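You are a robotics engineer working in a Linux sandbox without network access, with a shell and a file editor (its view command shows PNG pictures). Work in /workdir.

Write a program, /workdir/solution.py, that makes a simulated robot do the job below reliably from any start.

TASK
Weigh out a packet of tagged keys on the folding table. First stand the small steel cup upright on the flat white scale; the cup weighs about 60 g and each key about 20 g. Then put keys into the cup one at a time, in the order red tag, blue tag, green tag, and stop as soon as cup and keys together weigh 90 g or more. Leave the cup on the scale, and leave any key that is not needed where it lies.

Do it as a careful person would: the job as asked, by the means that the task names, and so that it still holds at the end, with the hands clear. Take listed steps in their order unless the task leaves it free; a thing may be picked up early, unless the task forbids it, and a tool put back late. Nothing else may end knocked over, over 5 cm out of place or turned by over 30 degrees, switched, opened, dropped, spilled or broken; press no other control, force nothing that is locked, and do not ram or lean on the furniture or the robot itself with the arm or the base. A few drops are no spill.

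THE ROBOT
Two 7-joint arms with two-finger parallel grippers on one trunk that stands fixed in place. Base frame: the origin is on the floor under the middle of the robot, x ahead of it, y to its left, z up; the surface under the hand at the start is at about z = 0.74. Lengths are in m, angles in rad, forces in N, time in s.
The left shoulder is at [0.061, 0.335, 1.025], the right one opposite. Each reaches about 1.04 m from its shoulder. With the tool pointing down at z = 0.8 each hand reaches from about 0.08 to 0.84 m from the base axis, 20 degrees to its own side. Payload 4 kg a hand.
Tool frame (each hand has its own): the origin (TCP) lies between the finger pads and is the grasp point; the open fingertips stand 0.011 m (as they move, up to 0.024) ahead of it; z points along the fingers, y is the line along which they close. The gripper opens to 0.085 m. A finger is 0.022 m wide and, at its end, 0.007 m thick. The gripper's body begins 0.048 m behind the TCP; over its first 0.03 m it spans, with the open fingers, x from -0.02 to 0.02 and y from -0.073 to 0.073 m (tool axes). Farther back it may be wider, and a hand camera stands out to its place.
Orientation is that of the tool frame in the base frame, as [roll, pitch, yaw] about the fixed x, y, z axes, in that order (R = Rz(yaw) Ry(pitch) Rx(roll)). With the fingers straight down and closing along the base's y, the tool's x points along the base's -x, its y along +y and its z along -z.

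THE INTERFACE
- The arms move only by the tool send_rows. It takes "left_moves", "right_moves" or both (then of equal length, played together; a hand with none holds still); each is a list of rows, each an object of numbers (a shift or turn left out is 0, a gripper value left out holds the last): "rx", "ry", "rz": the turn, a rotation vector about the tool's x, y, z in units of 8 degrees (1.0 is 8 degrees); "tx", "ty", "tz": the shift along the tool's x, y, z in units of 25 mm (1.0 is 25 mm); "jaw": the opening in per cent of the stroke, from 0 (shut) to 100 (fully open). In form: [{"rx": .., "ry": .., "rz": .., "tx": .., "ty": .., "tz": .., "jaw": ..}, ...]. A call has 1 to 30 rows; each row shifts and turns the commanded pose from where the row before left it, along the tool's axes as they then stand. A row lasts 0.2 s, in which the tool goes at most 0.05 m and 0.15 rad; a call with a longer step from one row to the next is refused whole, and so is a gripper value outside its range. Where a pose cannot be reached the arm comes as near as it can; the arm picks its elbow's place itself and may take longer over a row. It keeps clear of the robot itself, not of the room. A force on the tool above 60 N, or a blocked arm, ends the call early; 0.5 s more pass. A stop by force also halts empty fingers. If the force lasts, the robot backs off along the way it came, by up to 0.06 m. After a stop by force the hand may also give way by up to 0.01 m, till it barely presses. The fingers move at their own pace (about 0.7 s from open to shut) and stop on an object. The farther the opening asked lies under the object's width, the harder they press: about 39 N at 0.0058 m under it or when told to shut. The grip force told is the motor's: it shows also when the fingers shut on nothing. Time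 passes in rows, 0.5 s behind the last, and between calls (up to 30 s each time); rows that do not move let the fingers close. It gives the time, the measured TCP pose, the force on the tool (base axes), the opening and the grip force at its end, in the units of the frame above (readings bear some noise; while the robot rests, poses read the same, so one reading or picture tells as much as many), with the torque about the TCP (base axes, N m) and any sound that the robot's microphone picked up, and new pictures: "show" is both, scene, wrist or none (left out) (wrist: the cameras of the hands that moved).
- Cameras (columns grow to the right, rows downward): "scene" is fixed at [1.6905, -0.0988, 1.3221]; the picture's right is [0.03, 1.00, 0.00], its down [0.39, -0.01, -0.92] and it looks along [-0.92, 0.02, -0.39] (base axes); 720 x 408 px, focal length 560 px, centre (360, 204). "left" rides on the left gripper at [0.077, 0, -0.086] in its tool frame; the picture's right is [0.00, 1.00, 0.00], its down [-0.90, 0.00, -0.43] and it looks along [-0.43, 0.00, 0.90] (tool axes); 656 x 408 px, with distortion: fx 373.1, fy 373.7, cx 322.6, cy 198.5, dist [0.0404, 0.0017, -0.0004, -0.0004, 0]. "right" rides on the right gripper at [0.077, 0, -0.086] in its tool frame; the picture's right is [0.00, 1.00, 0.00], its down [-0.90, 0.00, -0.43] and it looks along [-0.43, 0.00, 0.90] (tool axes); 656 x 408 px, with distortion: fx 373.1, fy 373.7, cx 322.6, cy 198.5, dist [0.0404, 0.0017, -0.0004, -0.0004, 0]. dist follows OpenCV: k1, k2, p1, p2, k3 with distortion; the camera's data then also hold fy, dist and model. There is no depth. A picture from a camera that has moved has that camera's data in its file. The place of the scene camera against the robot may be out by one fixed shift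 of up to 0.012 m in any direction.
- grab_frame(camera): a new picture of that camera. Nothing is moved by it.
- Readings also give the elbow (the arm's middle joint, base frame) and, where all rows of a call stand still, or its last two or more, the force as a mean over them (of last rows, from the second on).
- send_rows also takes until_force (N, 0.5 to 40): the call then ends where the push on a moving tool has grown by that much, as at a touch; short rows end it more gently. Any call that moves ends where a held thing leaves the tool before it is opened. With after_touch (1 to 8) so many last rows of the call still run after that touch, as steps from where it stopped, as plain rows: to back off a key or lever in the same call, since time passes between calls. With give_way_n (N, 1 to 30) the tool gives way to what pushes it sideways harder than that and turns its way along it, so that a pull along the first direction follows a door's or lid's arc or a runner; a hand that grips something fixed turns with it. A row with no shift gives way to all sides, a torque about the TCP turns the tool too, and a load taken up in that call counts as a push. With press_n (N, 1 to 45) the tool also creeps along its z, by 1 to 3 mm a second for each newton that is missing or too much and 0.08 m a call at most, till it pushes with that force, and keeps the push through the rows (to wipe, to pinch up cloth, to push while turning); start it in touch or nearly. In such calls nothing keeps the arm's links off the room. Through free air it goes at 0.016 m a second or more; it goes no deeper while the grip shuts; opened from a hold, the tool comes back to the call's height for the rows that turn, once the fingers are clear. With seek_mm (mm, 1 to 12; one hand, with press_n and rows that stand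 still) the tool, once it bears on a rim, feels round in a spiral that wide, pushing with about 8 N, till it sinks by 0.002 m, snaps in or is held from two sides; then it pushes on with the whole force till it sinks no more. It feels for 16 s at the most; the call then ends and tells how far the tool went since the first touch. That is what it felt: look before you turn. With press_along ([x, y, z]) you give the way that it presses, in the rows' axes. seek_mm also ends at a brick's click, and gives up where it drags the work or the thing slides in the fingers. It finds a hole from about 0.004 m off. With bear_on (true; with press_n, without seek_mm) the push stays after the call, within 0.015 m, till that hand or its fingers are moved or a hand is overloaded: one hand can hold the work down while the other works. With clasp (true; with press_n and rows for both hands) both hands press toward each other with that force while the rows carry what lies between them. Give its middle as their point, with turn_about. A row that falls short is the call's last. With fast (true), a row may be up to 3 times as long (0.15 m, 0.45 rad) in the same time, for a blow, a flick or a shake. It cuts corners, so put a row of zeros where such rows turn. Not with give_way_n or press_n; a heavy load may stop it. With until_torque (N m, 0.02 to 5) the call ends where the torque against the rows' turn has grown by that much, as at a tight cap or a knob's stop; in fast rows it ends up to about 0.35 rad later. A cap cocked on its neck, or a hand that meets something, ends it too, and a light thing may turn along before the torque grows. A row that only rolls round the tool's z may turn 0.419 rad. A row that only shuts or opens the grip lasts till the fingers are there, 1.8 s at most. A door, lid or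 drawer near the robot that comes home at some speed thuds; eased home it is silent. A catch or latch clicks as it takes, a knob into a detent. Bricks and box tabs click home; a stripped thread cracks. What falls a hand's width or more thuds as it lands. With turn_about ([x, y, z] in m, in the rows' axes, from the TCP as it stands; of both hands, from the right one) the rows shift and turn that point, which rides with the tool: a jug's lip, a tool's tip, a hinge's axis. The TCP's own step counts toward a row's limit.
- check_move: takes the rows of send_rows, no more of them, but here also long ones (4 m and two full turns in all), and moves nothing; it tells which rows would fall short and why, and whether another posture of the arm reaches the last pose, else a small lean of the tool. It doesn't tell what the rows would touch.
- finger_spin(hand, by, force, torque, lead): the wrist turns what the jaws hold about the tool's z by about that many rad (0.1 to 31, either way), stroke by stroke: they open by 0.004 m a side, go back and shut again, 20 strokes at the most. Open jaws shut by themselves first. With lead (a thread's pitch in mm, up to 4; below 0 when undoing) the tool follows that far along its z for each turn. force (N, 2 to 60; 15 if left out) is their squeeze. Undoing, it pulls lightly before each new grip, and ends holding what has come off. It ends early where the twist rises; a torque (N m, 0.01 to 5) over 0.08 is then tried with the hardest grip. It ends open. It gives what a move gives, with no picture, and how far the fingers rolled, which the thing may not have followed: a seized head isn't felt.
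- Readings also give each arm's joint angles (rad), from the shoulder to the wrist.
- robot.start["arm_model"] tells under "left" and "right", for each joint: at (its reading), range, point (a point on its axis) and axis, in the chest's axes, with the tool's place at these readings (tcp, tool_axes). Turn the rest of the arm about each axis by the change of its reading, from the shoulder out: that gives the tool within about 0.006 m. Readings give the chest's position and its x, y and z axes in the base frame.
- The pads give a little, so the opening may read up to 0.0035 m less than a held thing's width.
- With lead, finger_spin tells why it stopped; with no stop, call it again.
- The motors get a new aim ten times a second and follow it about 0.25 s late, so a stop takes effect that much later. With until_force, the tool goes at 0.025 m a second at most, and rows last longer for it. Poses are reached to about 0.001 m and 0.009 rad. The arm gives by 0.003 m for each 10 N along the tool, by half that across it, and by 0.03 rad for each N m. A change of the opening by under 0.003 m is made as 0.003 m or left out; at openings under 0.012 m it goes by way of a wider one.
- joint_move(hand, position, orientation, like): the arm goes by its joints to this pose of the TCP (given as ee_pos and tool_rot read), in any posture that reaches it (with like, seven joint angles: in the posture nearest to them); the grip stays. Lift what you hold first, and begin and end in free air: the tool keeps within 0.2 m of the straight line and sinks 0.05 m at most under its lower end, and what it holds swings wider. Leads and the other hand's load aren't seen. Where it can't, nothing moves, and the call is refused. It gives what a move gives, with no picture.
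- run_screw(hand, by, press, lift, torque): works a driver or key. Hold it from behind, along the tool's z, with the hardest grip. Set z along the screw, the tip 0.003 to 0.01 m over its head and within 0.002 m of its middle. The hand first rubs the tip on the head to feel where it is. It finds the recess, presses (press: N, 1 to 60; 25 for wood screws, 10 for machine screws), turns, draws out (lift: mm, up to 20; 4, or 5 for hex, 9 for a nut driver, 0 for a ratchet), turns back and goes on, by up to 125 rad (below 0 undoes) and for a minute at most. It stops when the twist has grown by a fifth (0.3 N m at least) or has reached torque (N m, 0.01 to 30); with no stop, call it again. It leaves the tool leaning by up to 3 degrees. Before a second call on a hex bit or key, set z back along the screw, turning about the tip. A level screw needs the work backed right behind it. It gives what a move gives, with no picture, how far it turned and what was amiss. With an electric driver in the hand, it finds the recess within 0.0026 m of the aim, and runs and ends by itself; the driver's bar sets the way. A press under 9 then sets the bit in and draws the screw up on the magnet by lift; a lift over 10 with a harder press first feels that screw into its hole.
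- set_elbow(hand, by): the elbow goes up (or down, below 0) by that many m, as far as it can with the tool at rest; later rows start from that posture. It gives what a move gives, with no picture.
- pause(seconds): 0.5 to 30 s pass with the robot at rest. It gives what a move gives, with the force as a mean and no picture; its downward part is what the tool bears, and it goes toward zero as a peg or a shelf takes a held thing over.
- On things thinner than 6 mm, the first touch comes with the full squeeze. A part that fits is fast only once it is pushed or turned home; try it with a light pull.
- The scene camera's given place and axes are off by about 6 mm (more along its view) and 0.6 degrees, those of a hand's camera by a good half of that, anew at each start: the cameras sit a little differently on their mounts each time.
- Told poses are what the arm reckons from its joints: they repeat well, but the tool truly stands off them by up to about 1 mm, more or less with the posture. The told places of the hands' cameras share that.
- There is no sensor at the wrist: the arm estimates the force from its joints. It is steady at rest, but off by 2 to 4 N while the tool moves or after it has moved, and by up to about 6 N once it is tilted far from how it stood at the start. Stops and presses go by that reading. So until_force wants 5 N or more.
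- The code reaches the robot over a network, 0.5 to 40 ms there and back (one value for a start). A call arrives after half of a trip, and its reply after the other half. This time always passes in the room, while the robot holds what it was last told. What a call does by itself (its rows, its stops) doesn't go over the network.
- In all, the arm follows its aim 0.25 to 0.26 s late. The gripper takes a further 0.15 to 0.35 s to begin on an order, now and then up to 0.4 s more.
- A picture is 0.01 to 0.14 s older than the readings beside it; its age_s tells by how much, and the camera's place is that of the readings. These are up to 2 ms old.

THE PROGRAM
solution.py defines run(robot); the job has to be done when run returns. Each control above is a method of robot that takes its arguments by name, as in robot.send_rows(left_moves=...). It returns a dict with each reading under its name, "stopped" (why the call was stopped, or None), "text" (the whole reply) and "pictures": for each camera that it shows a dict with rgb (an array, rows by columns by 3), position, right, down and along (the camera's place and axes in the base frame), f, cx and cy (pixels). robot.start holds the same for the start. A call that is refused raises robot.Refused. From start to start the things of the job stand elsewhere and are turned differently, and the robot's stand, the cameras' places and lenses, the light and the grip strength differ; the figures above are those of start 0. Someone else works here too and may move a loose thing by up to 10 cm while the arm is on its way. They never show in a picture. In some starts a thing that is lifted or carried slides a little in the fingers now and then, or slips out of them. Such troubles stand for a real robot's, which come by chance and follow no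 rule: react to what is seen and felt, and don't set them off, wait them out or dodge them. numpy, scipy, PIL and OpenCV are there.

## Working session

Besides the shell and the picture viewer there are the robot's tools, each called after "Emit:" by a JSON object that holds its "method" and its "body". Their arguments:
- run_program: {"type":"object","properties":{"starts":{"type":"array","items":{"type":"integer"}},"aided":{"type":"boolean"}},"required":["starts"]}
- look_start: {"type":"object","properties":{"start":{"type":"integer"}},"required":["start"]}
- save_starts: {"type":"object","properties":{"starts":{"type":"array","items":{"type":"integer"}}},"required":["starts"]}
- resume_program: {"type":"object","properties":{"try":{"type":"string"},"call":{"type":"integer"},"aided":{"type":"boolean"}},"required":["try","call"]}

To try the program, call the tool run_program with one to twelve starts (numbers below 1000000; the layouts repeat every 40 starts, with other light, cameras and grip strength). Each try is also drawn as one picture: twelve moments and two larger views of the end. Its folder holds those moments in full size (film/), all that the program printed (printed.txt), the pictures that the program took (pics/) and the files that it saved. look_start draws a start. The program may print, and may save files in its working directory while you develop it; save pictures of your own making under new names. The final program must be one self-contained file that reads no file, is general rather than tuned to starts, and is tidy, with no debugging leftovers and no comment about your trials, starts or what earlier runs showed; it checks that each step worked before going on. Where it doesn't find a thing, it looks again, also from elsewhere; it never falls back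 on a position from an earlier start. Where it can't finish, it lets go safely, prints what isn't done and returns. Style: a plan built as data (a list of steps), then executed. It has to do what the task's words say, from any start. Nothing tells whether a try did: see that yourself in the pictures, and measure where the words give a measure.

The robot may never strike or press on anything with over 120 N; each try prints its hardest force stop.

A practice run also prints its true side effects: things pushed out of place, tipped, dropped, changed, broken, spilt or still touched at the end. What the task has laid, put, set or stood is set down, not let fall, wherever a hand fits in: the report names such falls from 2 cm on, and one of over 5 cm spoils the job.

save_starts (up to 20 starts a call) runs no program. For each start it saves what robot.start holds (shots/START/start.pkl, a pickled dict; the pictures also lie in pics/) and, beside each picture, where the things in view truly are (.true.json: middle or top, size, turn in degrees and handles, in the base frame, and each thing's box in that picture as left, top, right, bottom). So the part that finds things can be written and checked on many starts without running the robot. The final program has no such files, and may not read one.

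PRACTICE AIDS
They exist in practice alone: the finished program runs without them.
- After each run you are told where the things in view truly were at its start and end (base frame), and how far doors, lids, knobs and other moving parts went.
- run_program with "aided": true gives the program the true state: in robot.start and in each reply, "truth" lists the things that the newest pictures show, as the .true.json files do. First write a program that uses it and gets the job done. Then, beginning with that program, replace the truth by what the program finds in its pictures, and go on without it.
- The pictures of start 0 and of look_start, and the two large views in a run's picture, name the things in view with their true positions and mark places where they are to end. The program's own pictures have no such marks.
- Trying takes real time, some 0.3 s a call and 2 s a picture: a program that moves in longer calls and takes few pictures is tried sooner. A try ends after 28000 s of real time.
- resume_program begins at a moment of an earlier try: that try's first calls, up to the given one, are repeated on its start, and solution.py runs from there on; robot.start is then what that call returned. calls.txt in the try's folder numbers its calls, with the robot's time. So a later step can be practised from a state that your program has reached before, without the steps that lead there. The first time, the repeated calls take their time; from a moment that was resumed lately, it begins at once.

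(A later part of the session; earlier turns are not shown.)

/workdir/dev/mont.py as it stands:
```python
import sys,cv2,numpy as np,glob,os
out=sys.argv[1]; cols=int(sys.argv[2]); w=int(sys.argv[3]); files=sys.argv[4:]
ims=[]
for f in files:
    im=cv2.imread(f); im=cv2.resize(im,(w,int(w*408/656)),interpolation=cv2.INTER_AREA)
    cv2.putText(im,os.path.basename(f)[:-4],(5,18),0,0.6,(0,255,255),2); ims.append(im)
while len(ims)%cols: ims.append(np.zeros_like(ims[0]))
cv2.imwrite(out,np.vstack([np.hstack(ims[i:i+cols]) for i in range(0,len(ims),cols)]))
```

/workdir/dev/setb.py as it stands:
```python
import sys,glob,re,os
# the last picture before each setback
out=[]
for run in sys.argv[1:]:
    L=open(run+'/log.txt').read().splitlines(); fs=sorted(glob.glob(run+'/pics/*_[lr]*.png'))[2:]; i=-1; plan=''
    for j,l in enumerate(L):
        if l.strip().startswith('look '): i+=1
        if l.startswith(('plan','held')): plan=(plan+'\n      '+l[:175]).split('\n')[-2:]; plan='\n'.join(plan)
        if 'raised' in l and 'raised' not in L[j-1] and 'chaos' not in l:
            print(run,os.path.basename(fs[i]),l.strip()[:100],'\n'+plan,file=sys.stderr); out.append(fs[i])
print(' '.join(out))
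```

Emit:
{"method": "run_program", "body": {"starts": [149,150,152,153,154,155]}}

```text
start 149: the program ran to its end; ended at 711 s after 420 calls; force stops 0; side effects: none; picture: runs/016_start149/film.png
truly, at the start (base frame, m): steel cup middle [0.75, -0.35, 0.787], turned -90.0 degrees; packing scale pan top [0.788, -0.12, 0.758], turned -90.0 degrees; house key with tag middle [0.628, -0.182, 0.744], turned 0.0 degrees; house key with tag middle [0.722, 0.008, 0.744], turned 106.0 degrees; white kettle lid middle [0.553, -0.421, 0.963], turned to -0.0 degrees (shut 0.0, open 82.0); white kettle middle [0.527, -0.411, 0.862], turned 160.0 degrees; white kettle switch middle [0.538, -0.312, 0.786], turned to 0.0 degrees (shut 0.0, open 14.0); kettle base plug middle [0.7, -0.588, 0.93], turned 180.0 degrees; kettle base middle [0.557, -0.421, 0.759], turned 160.0 degrees; kettle base cord middle [0.648, -0.549, 0.824]; wicker tray middle [0.62, -0.415, 0.767], turned -90.0 degrees; house key with tag middle [0.494, -0.07, 0.744], turned -90.0 degrees; packing scale tare button middle [0.684, -0.175, 0.759], slid to -0.0 (shut 0.0, open 0.002)
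truly, at the end (base frame, m): steel cup middle [0.787, -0.118, 0.797], turned -23.0 degrees; packing scale pan top [0.788, -0.12, 0.758], turned -90.0 degrees; house key with tag middle [0.789, -0.121, 0.806], turned -125.0 degrees; house key with tag middle [0.618, -0.067, 0.754], turned -36.0 degrees; white kettle lid middle [0.553, -0.421, 0.963], turned to -0.0 degrees (shut 0.0, open 82.0); white kettle middle [0.527, -0.411, 0.862], turned 160.0 degrees; white kettle switch middle [0.538, -0.312, 0.786], turned to 0.0 degrees (shut 0.0, open 14.0); kettle base middle [0.557, -0.421, 0.759], turned 160.0 degrees
truly, parts that move: white kettle lid turns from 0 (shut) to 82 (open) degrees: -0 at the start, -0 to -0 on the way, -0 at the end; white kettle switch turns from 0 (shut) to 14 (open) degrees: 0 at the start, 0 to 0 on the way, 0 at the end; packing scale tare button slides from 0 (shut) to 2 (open) mm: -0 at the start, -0 to -0 on the way, -0 at the end
The cup with 0 keys weighs 60 g.
dropped red edge [-0.107  0.138  0.008] -65
Setback in 'put the red key in the cup, if it is needed': chaos
The cup with 0 keys weighs 60 g.
The cup with 1 keys weighs 76 g.
dropped blue edge [-0.116  0.072  0.008] -115
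Setback in 'put the blue key in the cup, if it is needed': chaos
The cup with 1 keys weighs 76 g.
Setback in 'put the blue key in the cup, if it is needed': it is no longer where it was
Setback in 'put the blue key in the cup, if it is needed': it is no longer where it was
Setback in 'put the blue key in the cup, if it is needed': it is no longer where it was
Setback in 'put the blue key in the cup, if it is needed': it is no longer where it was
Setback in 'put the blue key in the cup, if it is needed': it is no longer where it was
Setback in 'put the blue key in the cup, if it is needed': it is no longer where it was
Setback in 'find the blue key, if it is needed': it is not in view
Setback in 'find the blue key, if it is needed': it is not in view
Not done: find the blue key, if it is needed; put the blue key in the cup, if it is needed; put the green key in the cup, if it is needed

start 150: the program ran to its end; ended at 268 s after 151 calls; force stops 0; side effects: none; picture: runs/016_start150/film.png
truly, at the start (base frame, m): steel cup middle [0.8, -0.3, 0.787], turned -90.0 degrees; packing scale pan top [0.838, -0.07, 0.758], turned -90.0 degrees; house key with tag middle [0.622, -0.123, 0.744], turned 113.0 degrees; house key with tag middle [0.671, 0.095, 0.744], turned 155.0 degrees; white kettle lid middle [0.603, -0.37, 0.963], turned to -0.0 degrees (shut 0.0, open 82.0); white kettle middle [0.577, -0.36, 0.862], turned 160.0 degrees; house key with tag middle [0.544, -0.02, 0.744], turned -90.0 degrees; white kettle switch middle [0.588, -0.261, 0.786], turned to 0.0 degrees (shut 0.0, open 14.0)
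truly, at the end (base frame, m): steel cup middle [0.839, -0.072, 0.797], turned -23.0 degrees; packing scale pan top [0.838, -0.07, 0.758], turned -90.0 degrees; house key with tag middle [0.844, -0.074, 0.806], turned -116.0 degrees; house key with tag middle [0.836, -0.075, 0.809], turned -118.0 degrees; white kettle lid middle [0.603, -0.37, 0.963], turned to -0.0 degrees (shut 0.0, open 82.0); white kettle middle [0.577, -0.36, 0.862], turned 160.0 degrees; white kettle switch middle [0.588, -0.261, 0.786], turned to 0.0 degrees (shut 0.0, open 14.0); kettle base middle [0.607, -0.371, 0.759], turned 160.0 degrees
truly, parts that move: white kettle lid turns from 0 (shut) to 82 (open) degrees: -0 at the start, -0 to -0 on the way, -0 at the end; white kettle switch turns from 0 (shut) to 14 (open) degrees: 0 at the start, 0 to 0 on the way, 0 at the end; packing scale tare button slides from 0 (shut) to 2 (open) mm: -0 at the start, -0 to -0 on the way, -0 at the end
The cup with 0 keys weighs 60 g.
dropped red edge [-0.102  0.12   0.008] -87
Setback in 'put the red key in the cup, if it is needed': chaos
The cup with 0 keys weighs 60 g.
The cup with 1 keys weighs 76 g.
dropped blue edge [-0.156  0.025  0.008] 16
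Setback in 'put the blue key in the cup, if it is needed': chaos
The cup with 1 keys weighs 76 g.
The cup with 2 keys weighs 92 g.

start 152: the program ran to its end; ended at 321 s after 217 calls; force stops 0; side effects: none; picture: runs/016_start152/film.png
truly, at the start (base frame, m): steel cup middle [0.75, -0.35, 0.787], turned -90.0 degrees; packing scale pan top [0.788, -0.12, 0.758], turned -90.0 degrees; house key with tag middle [0.59, -0.087, 0.744], turned -162.0 degrees; house key with tag middle [0.655, 0.046, 0.744], turned 94.0 degrees; white kettle lid middle [0.553, -0.421, 0.963], turned to -0.0 degrees (shut 0.0, open 82.0); white kettle middle [0.527, -0.411, 0.862], turned 160.0 degrees; house key with tag middle [0.494, -0.07, 0.744], turned -90.0 degrees; white kettle switch middle [0.538, -0.312, 0.786], turned to 0.0 degrees (shut 0.0, open 14.0); kettle base middle [0.557, -0.421, 0.759], turned 160.0 degrees; kettle base plug middle [0.7, -0.588, 0.93], turned 180.0 degrees; wicker tray middle [0.62, -0.415, 0.767], turned -90.0 degrees; kettle base cord middle [0.648, -0.549, 0.824]; packing scale tare button middle [0.684, -0.175, 0.759], slid to -0.0 (shut 0.0, open 0.002)
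truly, at the end (base frame, m): steel cup middle [0.786, -0.118, 0.797], turned -23.0 degrees; packing scale pan top [0.788, -0.12, 0.758], turned -90.0 degrees; house key with tag middle [0.79, -0.119, 0.806], turned -120.0 degrees; house key with tag middle [0.693, -0.008, 0.754], turned 137.0 degrees; white kettle lid middle [0.553, -0.421, 0.963], turned to -0.0 degrees (shut 0.0, open 82.0); white kettle middle [0.527, -0.411, 0.862], turned 160.0 degrees; white kettle switch middle [0.538, -0.312, 0.786], turned to 0.0 degrees (shut 0.0, open 14.0); kettle base middle [0.557, -0.421, 0.759], turned 160.0 degrees
truly, parts that move: white kettle lid turns from 0 (shut) to 82 (open) degrees: -0 at the start, -0 to -0 on the way, -0 at the end; white kettle switch turns from 0 (shut) to 14 (open) degrees: 0 at the start, 0 to 0 on the way, 0 at the end; packing scale tare button slides from 0 (shut) to 2 (open) mm: -0 at the start, -0 to -0 on the way, -0 at the end
The cup with 0 keys weighs 60 g.
Setback in 'put the red key in the cup, if it is needed': the left hand fell short of its place
The cup with 0 keys weighs 60 g.
The cup with 1 keys weighs 76 g.
dropped blue edge [-0.094  0.087  0.008] 13
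Setback in 'put the blue key in the cup, if it is needed': chaos
The cup with 1 keys weighs 76 g.
Setback in 'find the blue key, if it is needed': it is not in view
Setback in 'find the blue key, if it is needed': it is not in view
Not done: find the blue key, if it is needed; put the blue key in the cup, if it is needed; put the green key in the cup, if it is needed

start 153: the program ran to its end; ended at 291 s after 161 calls; force stops 0; side effects: none; picture: runs/016_start153/film.png
truly, at the start (base frame, m): steel cup middle [0.8, -0.35, 0.787], turned -90.0 degrees; packing scale pan top [0.838, -0.12, 0.758], turned -90.0 degrees; house key with tag middle [0.668, -0.118, 0.744], turned -4.0 degrees; house key with tag middle [0.658, 0.043, 0.744], turned -20.0 degrees; white kettle lid middle [0.603, -0.421, 0.963], turned to -0.0 degrees (shut 0.0, open 82.0); house key with tag middle [0.544, -0.07, 0.744], turned -90.0 degrees; white kettle middle [0.577, -0.411, 0.862], turned 160.0 degrees; white kettle switch middle [0.588, -0.312, 0.786], turned to 0.0 degrees (shut 0.0, open 14.0)
truly, at the end (base frame, m): steel cup middle [0.838, -0.121, 0.797], turned -25.0 degrees; packing scale pan top [0.838, -0.12, 0.758], turned -90.0 degrees; house key with tag middle [0.841, -0.124, 0.806], turned -115.0 degrees; house key with tag middle [0.833, -0.124, 0.809], turned -137.0 degrees; white kettle lid middle [0.603, -0.421, 0.963], turned to -0.0 degrees (shut 0.0, open 82.0); white kettle middle [0.577, -0.411, 0.862], turned 160.0 degrees; white kettle switch middle [0.588, -0.312, 0.786], turned to 0.0 degrees (shut 0.0, open 14.0); kettle base middle [0.607, -0.421, 0.759], turned 160.0 degrees
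truly, parts that move: white kettle lid turns from 0 (shut) to 82 (open) degrees: -0 at the start, -0 to -0 on the way, -0 at the end; white kettle switch turns from 0 (shut) to 14 (open) degrees: 0 at the start, 0 to 0 on the way, 0 at the end; packing scale tare button slides from 0 (shut) to 2 (open) mm: -0 at the start, -0 to -0 on the way, -0 at the end
The cup with 0 keys weighs 60 g.
Setback in 'put the red key in the cup, if it is needed': the left hand fell short of its place
The cup with 0 keys weighs 60 g.
Setback in 'put the red key in the cup, if it is needed': it is no longer where it was
The cup with 1 keys weighs 76 g.
Setback in 'put the blue key in the cup, if it is needed': the left hand was stopped in row 12 (left hand): the held thing left the tool; the commanded pose is now the measured one
The cup with 1 keys weighs 76 g.
The cup with 2 keys weighs 92 g.

start 154: the program ran to its end; ended at 372 s after 209 calls; force stops 0; side effects: none; picture: runs/016_start154/film.png
truly, at the start (base frame, m): steel cup middle [0.85, -0.3, 0.787], turned -90.0 degrees; packing scale pan top [0.888, -0.07, 0.758], turned -90.0 degrees; house key with tag middle [0.691, -0.131, 0.744], turned 146.0 degrees; house key with tag middle [0.688, 0.108, 0.744], turned 172.0 degrees; white kettle lid middle [0.653, -0.371, 0.963], turned to -0.0 degrees (shut 0.0, open 82.0); house key with tag middle [0.594, -0.02, 0.744], turned -90.0 degrees; white kettle middle [0.627, -0.361, 0.862], turned 160.0 degrees; white kettle switch middle [0.638, -0.262, 0.786], turned to 0.0 degrees (shut 0.0, open 14.0)
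truly, at the end (base frame, m): steel cup middle [0.893, -0.072, 0.797], turned -24.0 degrees; packing scale pan top [0.888, -0.07, 0.758], turned -90.0 degrees; house key with tag middle [0.897, -0.072, 0.806], turned -115.0 degrees; house key with tag middle [0.892, -0.067, 0.809], turned -97.0 degrees; white kettle lid middle [0.653, -0.371, 0.963], turned to -0.0 degrees (shut 0.0, open 82.0); white kettle middle [0.627, -0.361, 0.862], turned 160.0 degrees; white kettle switch middle [0.638, -0.262, 0.786], turned to 0.0 degrees (shut 0.0, open 14.0)
truly, parts that move: white kettle lid turns from 0 (shut) to 82 (open) degrees: -0 at the start, -0 to -0 on the way, -0 at the end; white kettle switch turns from 0 (shut) to 14 (open) degrees: 0 at the start, 0 to 0 on the way, 0 at the end; packing scale tare button slides from 0 (shut) to 2 (open) mm: -0 at the start, -0 to -0 on the way, -0 at the end
The cup with 0 keys weighs 60 g.
dropped red edge [-0.119 -0.001  0.008] 158
Setback in 'put the red key in the cup, if it is needed': chaos
The cup with 0 keys weighs 60 g.
The cup with 1 keys weighs 76 g.
dropped blue edge [-0.158  0.102  0.008] -29
Setback in 'put the blue key in the cup, if it is needed': chaos
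The cup with 1 keys weighs 76 g.
The cup with 2 keys weighs 92 g.

start 155: the program ran to its end; ended at 338 s after 187 calls; force stops 0; side effects: none; picture: runs/016_start155/film.png
truly, at the start (base frame, m): steel cup middle [0.75, -0.3, 0.787], turned -90.0 degrees; packing scale pan top [0.788, -0.07, 0.758], turned -90.0 degrees; house key with tag middle [0.608, -0.068, 0.744], turned 14.0 degrees; house key with tag middle [0.557, 0.081, 0.744], turned 167.0 degrees; white kettle lid middle [0.553, -0.371, 0.963], turned to -0.0 degrees (shut 0.0, open 82.0); white kettle middle [0.527, -0.361, 0.862], turned 160.0 degrees; house key with tag middle [0.494, -0.02, 0.744], turned -90.0 degrees; white kettle switch middle [0.538, -0.262, 0.786], turned to 0.0 degrees (shut 0.0, open 14.0); packing scale tare button middle [0.684, -0.125, 0.759], slid to -0.0 (shut 0.0, open 0.002); kettle base middle [0.557, -0.371, 0.759], turned 160.0 degrees; packing scale middle [0.77, -0.07, 0.749], turned -90.0 degrees; wicker tray middle [0.62, -0.365, 0.767], turned -90.0 degrees
truly, at the end (base frame, m): steel cup middle [0.789, -0.073, 0.797], turned -30.0 degrees; packing scale pan top [0.788, -0.07, 0.758], turned -90.0 degrees; house key with tag middle [0.793, -0.075, 0.806], turned -119.0 degrees; house key with tag middle [0.788, -0.07, 0.809], turned -118.0 degrees; white kettle lid middle [0.553, -0.371, 0.963], turned to -0.0 degrees (shut 0.0, open 82.0); white kettle middle [0.527, -0.361, 0.862], turned 160.0 degrees; white kettle switch middle [0.538, -0.262, 0.786], turned to 0.0 degrees (shut 0.0, open 14.0); kettle base middle [0.557, -0.371, 0.759], turned 160.0 degrees; kettle base plug middle [0.7, -0.538, 0.93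], turned 180.0 degrees; kettle base cord middle [0.648, -0.499, 0.824]; wicker tray middle [0.62, -0.365, 0.767], turned -90.0 degrees
truly, parts that move: white kettle lid turns from 0 (shut) to 82 (open) degrees: -0 at the start, -0 to -0 on the way, -0 at the end; white kettle switch turns from 0 (shut) to 14 (open) degrees: 0 at the start, 0 to 0 on the way, 0 at the end; packing scale tare button slides from 0 (shut) to 2 (open) mm: -0 at the start, -0 to -0 on the way, -0 at the end
The cup with 0 keys weighs 60 g.
Setback in 'put the red key in the cup, if it is needed': it is no longer where it was
Setback in 'put the red key in the cup, if it is needed': the left hand fell short of its place
The cup with 0 keys weighs 60 g.
The cup with 1 keys weighs 76 g.
dropped blue edge [-0.13  -0.031  0.008] 40
Setback in 'put the blue key in the cup, if it is needed': chaos
The cup with 1 keys weighs 76 g.
The cup with 2 keys weighs 92 g.
```

```bash
cd /workdir && for s in 152 153 155; do grep -B3 -m1 "fell short" runs/016_start$s/log.txt | cut -c1-220; echo; done; python3 dev/mont.py view/m1.png 4 440 $(python3 dev/setb.py runs/016_start149 runs/016_start152 runs/016_start153 runs/016_start155 2>view/err.txt) $(ls runs/016_start152/pics/*left.png | tail -14 | head -3); cat view/err.txt | cut -c1-170
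```

```text
    grip left t=109.7 p=[ 0.602  -0.1233  0.7648] z=[-0. -0. -1.] gap=0.0281 elbow=[0.4  0.1  1.14] q=[ 0.61  1.3  -0.39  0.54  0.38  1.35  0.46]
    run_to left t=111.0 p=[ 0.6023 -0.1227  0.7953] z=[-0. -0. -1.] gap=0.0281 elbow=[0.39 0.1  1.16] q=[ 0.61  1.26 -0.39  0.51  0.37  1.4   0.46] miss=0.0009
    take_key DONE scale=[ 0.7674 -0.1163  0.758 ] cup=[ 0.7844 -0.1142  0.836 ] keys={'blue': (array([0.6226, 0.0486, 0.74  ]), 3), 'green': (array([ 0.5192, -0.065 ,  0.74  ]), 179)} packed={}
    run_to raised the left hand fell short of its place

    grip left t=114.0 p=[ 0.6714 -0.0751  0.7669] z=[-0.02 -0.17 -0.99] gap=0.0281 elbow=[0.42 0.14 1.14] q=[ 0.51  1.29 -0.02  0.51 -0.14  1.28 -1.97]
    run_to left t=115.3 p=[ 0.6722 -0.0752  0.7968] z=[-0.02 -0.17 -0.99] gap=0.0281 elbow=[0.41 0.14 1.15] q=[ 0.51  1.26 -0.02  0.47 -0.14  1.34 -1.98] miss=0.0010
    take_key DONE scale=[ 0.8204 -0.1203  0.758 ] cup=[ 0.8387 -0.1207  0.836 ] keys={'blue': (array([0.6672, 0.0716, 0.74  ]), -110), 'green': (array([ 0.5723, -0.0683,  0.74  ]), -179)} packed={}
    run_to raised the left hand fell short of its place

    grip left t=137.5 p=[ 0.5379 -0.1147  0.7658] z=[ 0.13 -0.1  -0.99] gap=0.0281 elbow=[0.44 0.21 1.17] q=[ 0.33  1.23 -1.04  1.22  1.17  1.11  2.37]
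    run_to left t=138.9 p=[ 0.538  -0.1147  0.7964] z=[ 0.13 -0.1  -0.99] gap=0.0281 elbow=[0.43 0.21 1.19] q=[ 0.33  1.19 -1.06  1.2   1.13  1.15  2.4 ] miss=0.0006
    take_key DONE scale=[ 0.7708 -0.0716  0.758 ] cup=[ 0.7908 -0.0749  0.836 ] keys={'blue': (array([0.5516, 0.0529, 0.74  ]), 77), 'green': (array([ 0.5234, -0.0203,  0.74  ]), -180)} packed={}
    run_to raised the left hand fell short of its place

runs/016_start149 189_left.png close_in raised it is no longer where it was 
      plan none
      plan left -3.78 [ 0.6408 -0.0359  0.779 ] hold [-0.0047  0.0073  0.0335] [ 0.2312 -0.0806 -0.9696] az -32 gap 0.0 roll 0 slide [-0.0536  0.045   0.    ]
runs/016_start149 211_left.png close_in raised it is no longer where it was 
      plan none
      plan left -3.91 [ 0.6372 -0.033   0.776 ] hold [-0.0061  0.0019  0.034 ] [ 0.3028  0.2151 -0.9285] az -32 gap 0.0 roll 0 slide [-0.0536  0.045   0.    ]
runs/016_start149 226_left.png close_in raised it is no longer where it was 
      plan none
      plan left -3.86 [ 0.6396 -0.0401  0.7798] hold [-0.0006  0.009   0.0334] [ 0.0196 -0.1401 -0.9899] az -12 gap 0.0 roll 21 slide [-0.0536  0.045   0.    ]
runs/016_start149 262_left.png close_in raised it is no longer where it was 
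      plan none
      plan left -3.83 [ 0.6413 -0.0326  0.7786] hold [-0.0082  0.0075  0.0326] [ 0.4069 -0.1041 -0.9075] az -53 gap 0.0 roll -20 slide [-0.07  0.    0.  ]
runs/016_start149 301_left.png close_in raised it is no longer where it was 
      plan none
      plan left -3.8 [ 0.6332 -0.0387  0.7762] hold [-0.0003  0.0011  0.0347] [ 0.0125  0.257  -0.9663] az -13 gap 0.0 roll 21 slide [-0.07  0.    0.  ]
runs/016_start149 322_left.png close_in raised it is no longer where it was 
      plan none
      plan left -4.01 [ 0.6458 -0.0418  0.7815] hold [-0.0008 -0.0203  0.0241] [ 0.0372  0.8304 -0.556 ] az -13 gap 0.0 roll 20 slide [-0.07  0.    0.  ]
runs/016_start149 415_left.png seek_key raised it is not in view 
      plan none
      plan left -3.48 [ 0.6481 -0.0412  0.7782] hold [-0.0004  0.0153  0.0261] [ 0.015  -0.644  -0.7648] az -167 gap 0.0 roll 20 slide [-0.07  0.    0.  ]
runs/016_start149 460_left.png seek_key raised it is not in view 
      plan none
      plan left -3.48 [ 0.6481 -0.0412  0.7782] hold [-0.0004  0.0153  0.0261] [ 0.015  -0.644  -0.7648] az -167 gap 0.0 roll 20 slide [-0.07  0.    0.  ]
runs/016_start152 080_left.png run_to raised the left hand fell short of its place 
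      plan left -1.42 [ 0.6051 -0.1188  0.7647] hold [-0.009   0.      0.0247] [ 0.  0. -1.] az 0 gap 0.044 roll -27 slide None
      plan left -1.33 [ 0.602  -0.1225  0.7647] hold [-0.009   0.      0.0247] [ 0.  0. -1.] az 0 gap 0.044 roll -32 slide None
runs/016_start152 197_left.png seek_key raised it is not in view 
      plan left -2.36 [0.6101 0.0478 0.7657] hold [-0.0125  0.      0.0257] [ 0.1736 -0.     -0.9848] az 3 gap 0.044 roll -149 slide None
      plan left -2.36 [0.6146 0.0428 0.7657] hold [-0.0125 -0.      0.0257] [ 0.1736 -0.     -0.9848] az 4 gap 0.044 roll -149 slide None
runs/016_start152 245_left.png seek_key raised it is not in view 
      plan left -2.36 [0.6101 0.0478 0.7657] hold [-0.0125  0.      0.0257] [ 0.1736 -0.     -0.9848] az 3 gap 0.044 roll -149 slide None
      plan left -2.36 [0.6146 0.0428 0.7657] hold [-0.0125 -0.      0.0257] [ 0.1736 -0.     -0.9848] az 4 gap 0.044 roll -149 slide None
runs/016_start153 080_left.png run_to raised the left hand fell short of its place 
      plan left -2.72 [ 0.6714 -0.0785  0.7657] hold [-0.0125  0.      0.0257] [ 0.1736 -0.     -0.9848] az -94 gap 0.037 roll 120 slide None
      plan left -2.74 [ 0.6715 -0.0749  0.7657] hold [-0.0125  0.      0.0257] [ 0.1736 -0.     -0.9848] az -95 gap 0.037 roll 119 slide None
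runs/016_start153 107_left.png close_in raised it is no longer where it was 
      plan left -3.52 [ 0.6737 -0.0712  0.766 ] hold [-0.0158  0.      0.026 ] [ 0.342  -0.     -0.9397] az -94 gap 0.037 roll 119 slide None
      plan left -3.14 [ 0.6711 -0.0724  0.766 ] hold [-0.0158  0.      0.026 ] [ 0.342  -0.     -0.9397] az -95 gap 0.044 roll 119 slide None
runs/016_start153 150_left.png run_to raised the left hand was stopped in row 12 (left hand): the held thing left the tool; the com 
      plan left -2.36 [0.6713 0.0833 0.7657] hold [-0.0125  0.      0.0257] [ 0.1736 -0.     -0.9848] az -110 gap 0.044 roll 93 slide None
      plan left -2.36 [0.6729 0.0845 0.7657] hold [-0.0125  0.      0.0257] [ 0.1736  0.     -0.9848] az -110 gap 0.044 roll 92 slide None
runs/016_start155 080_left.png close_in raised it is no longer where it was 
      plan left -0.93 [ 0.6002 -0.0285  0.7657] hold [-0.0125  0.      0.0257] [ 0.1736 -0.     -0.9848] az -77 gap 0.044 roll 137 slide None
      plan left -0.93 [ 0.5981 -0.0276  0.7657] hold [-0.0125  0.      0.0257] [ 0.1736 -0.     -0.9848] az -76 gap 0.044 roll 138 slide None
runs/016_start155 097_left.png run_to raised the left hand fell short of its place 
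      plan left -1.52 [ 0.5389 -0.1144  0.7657] hold [-0.0125  0.      0.0257] [ 0.1736 -0.     -0.9848] az -37 gap 0.044 roll -173 slide None
      plan left -1.49 [ 0.5376 -0.1141  0.7657] hold [-0.0125  0.      0.0257] [ 0.1736  0.     -0.9848] az -36 gap 0.044 roll -173 slide None
```

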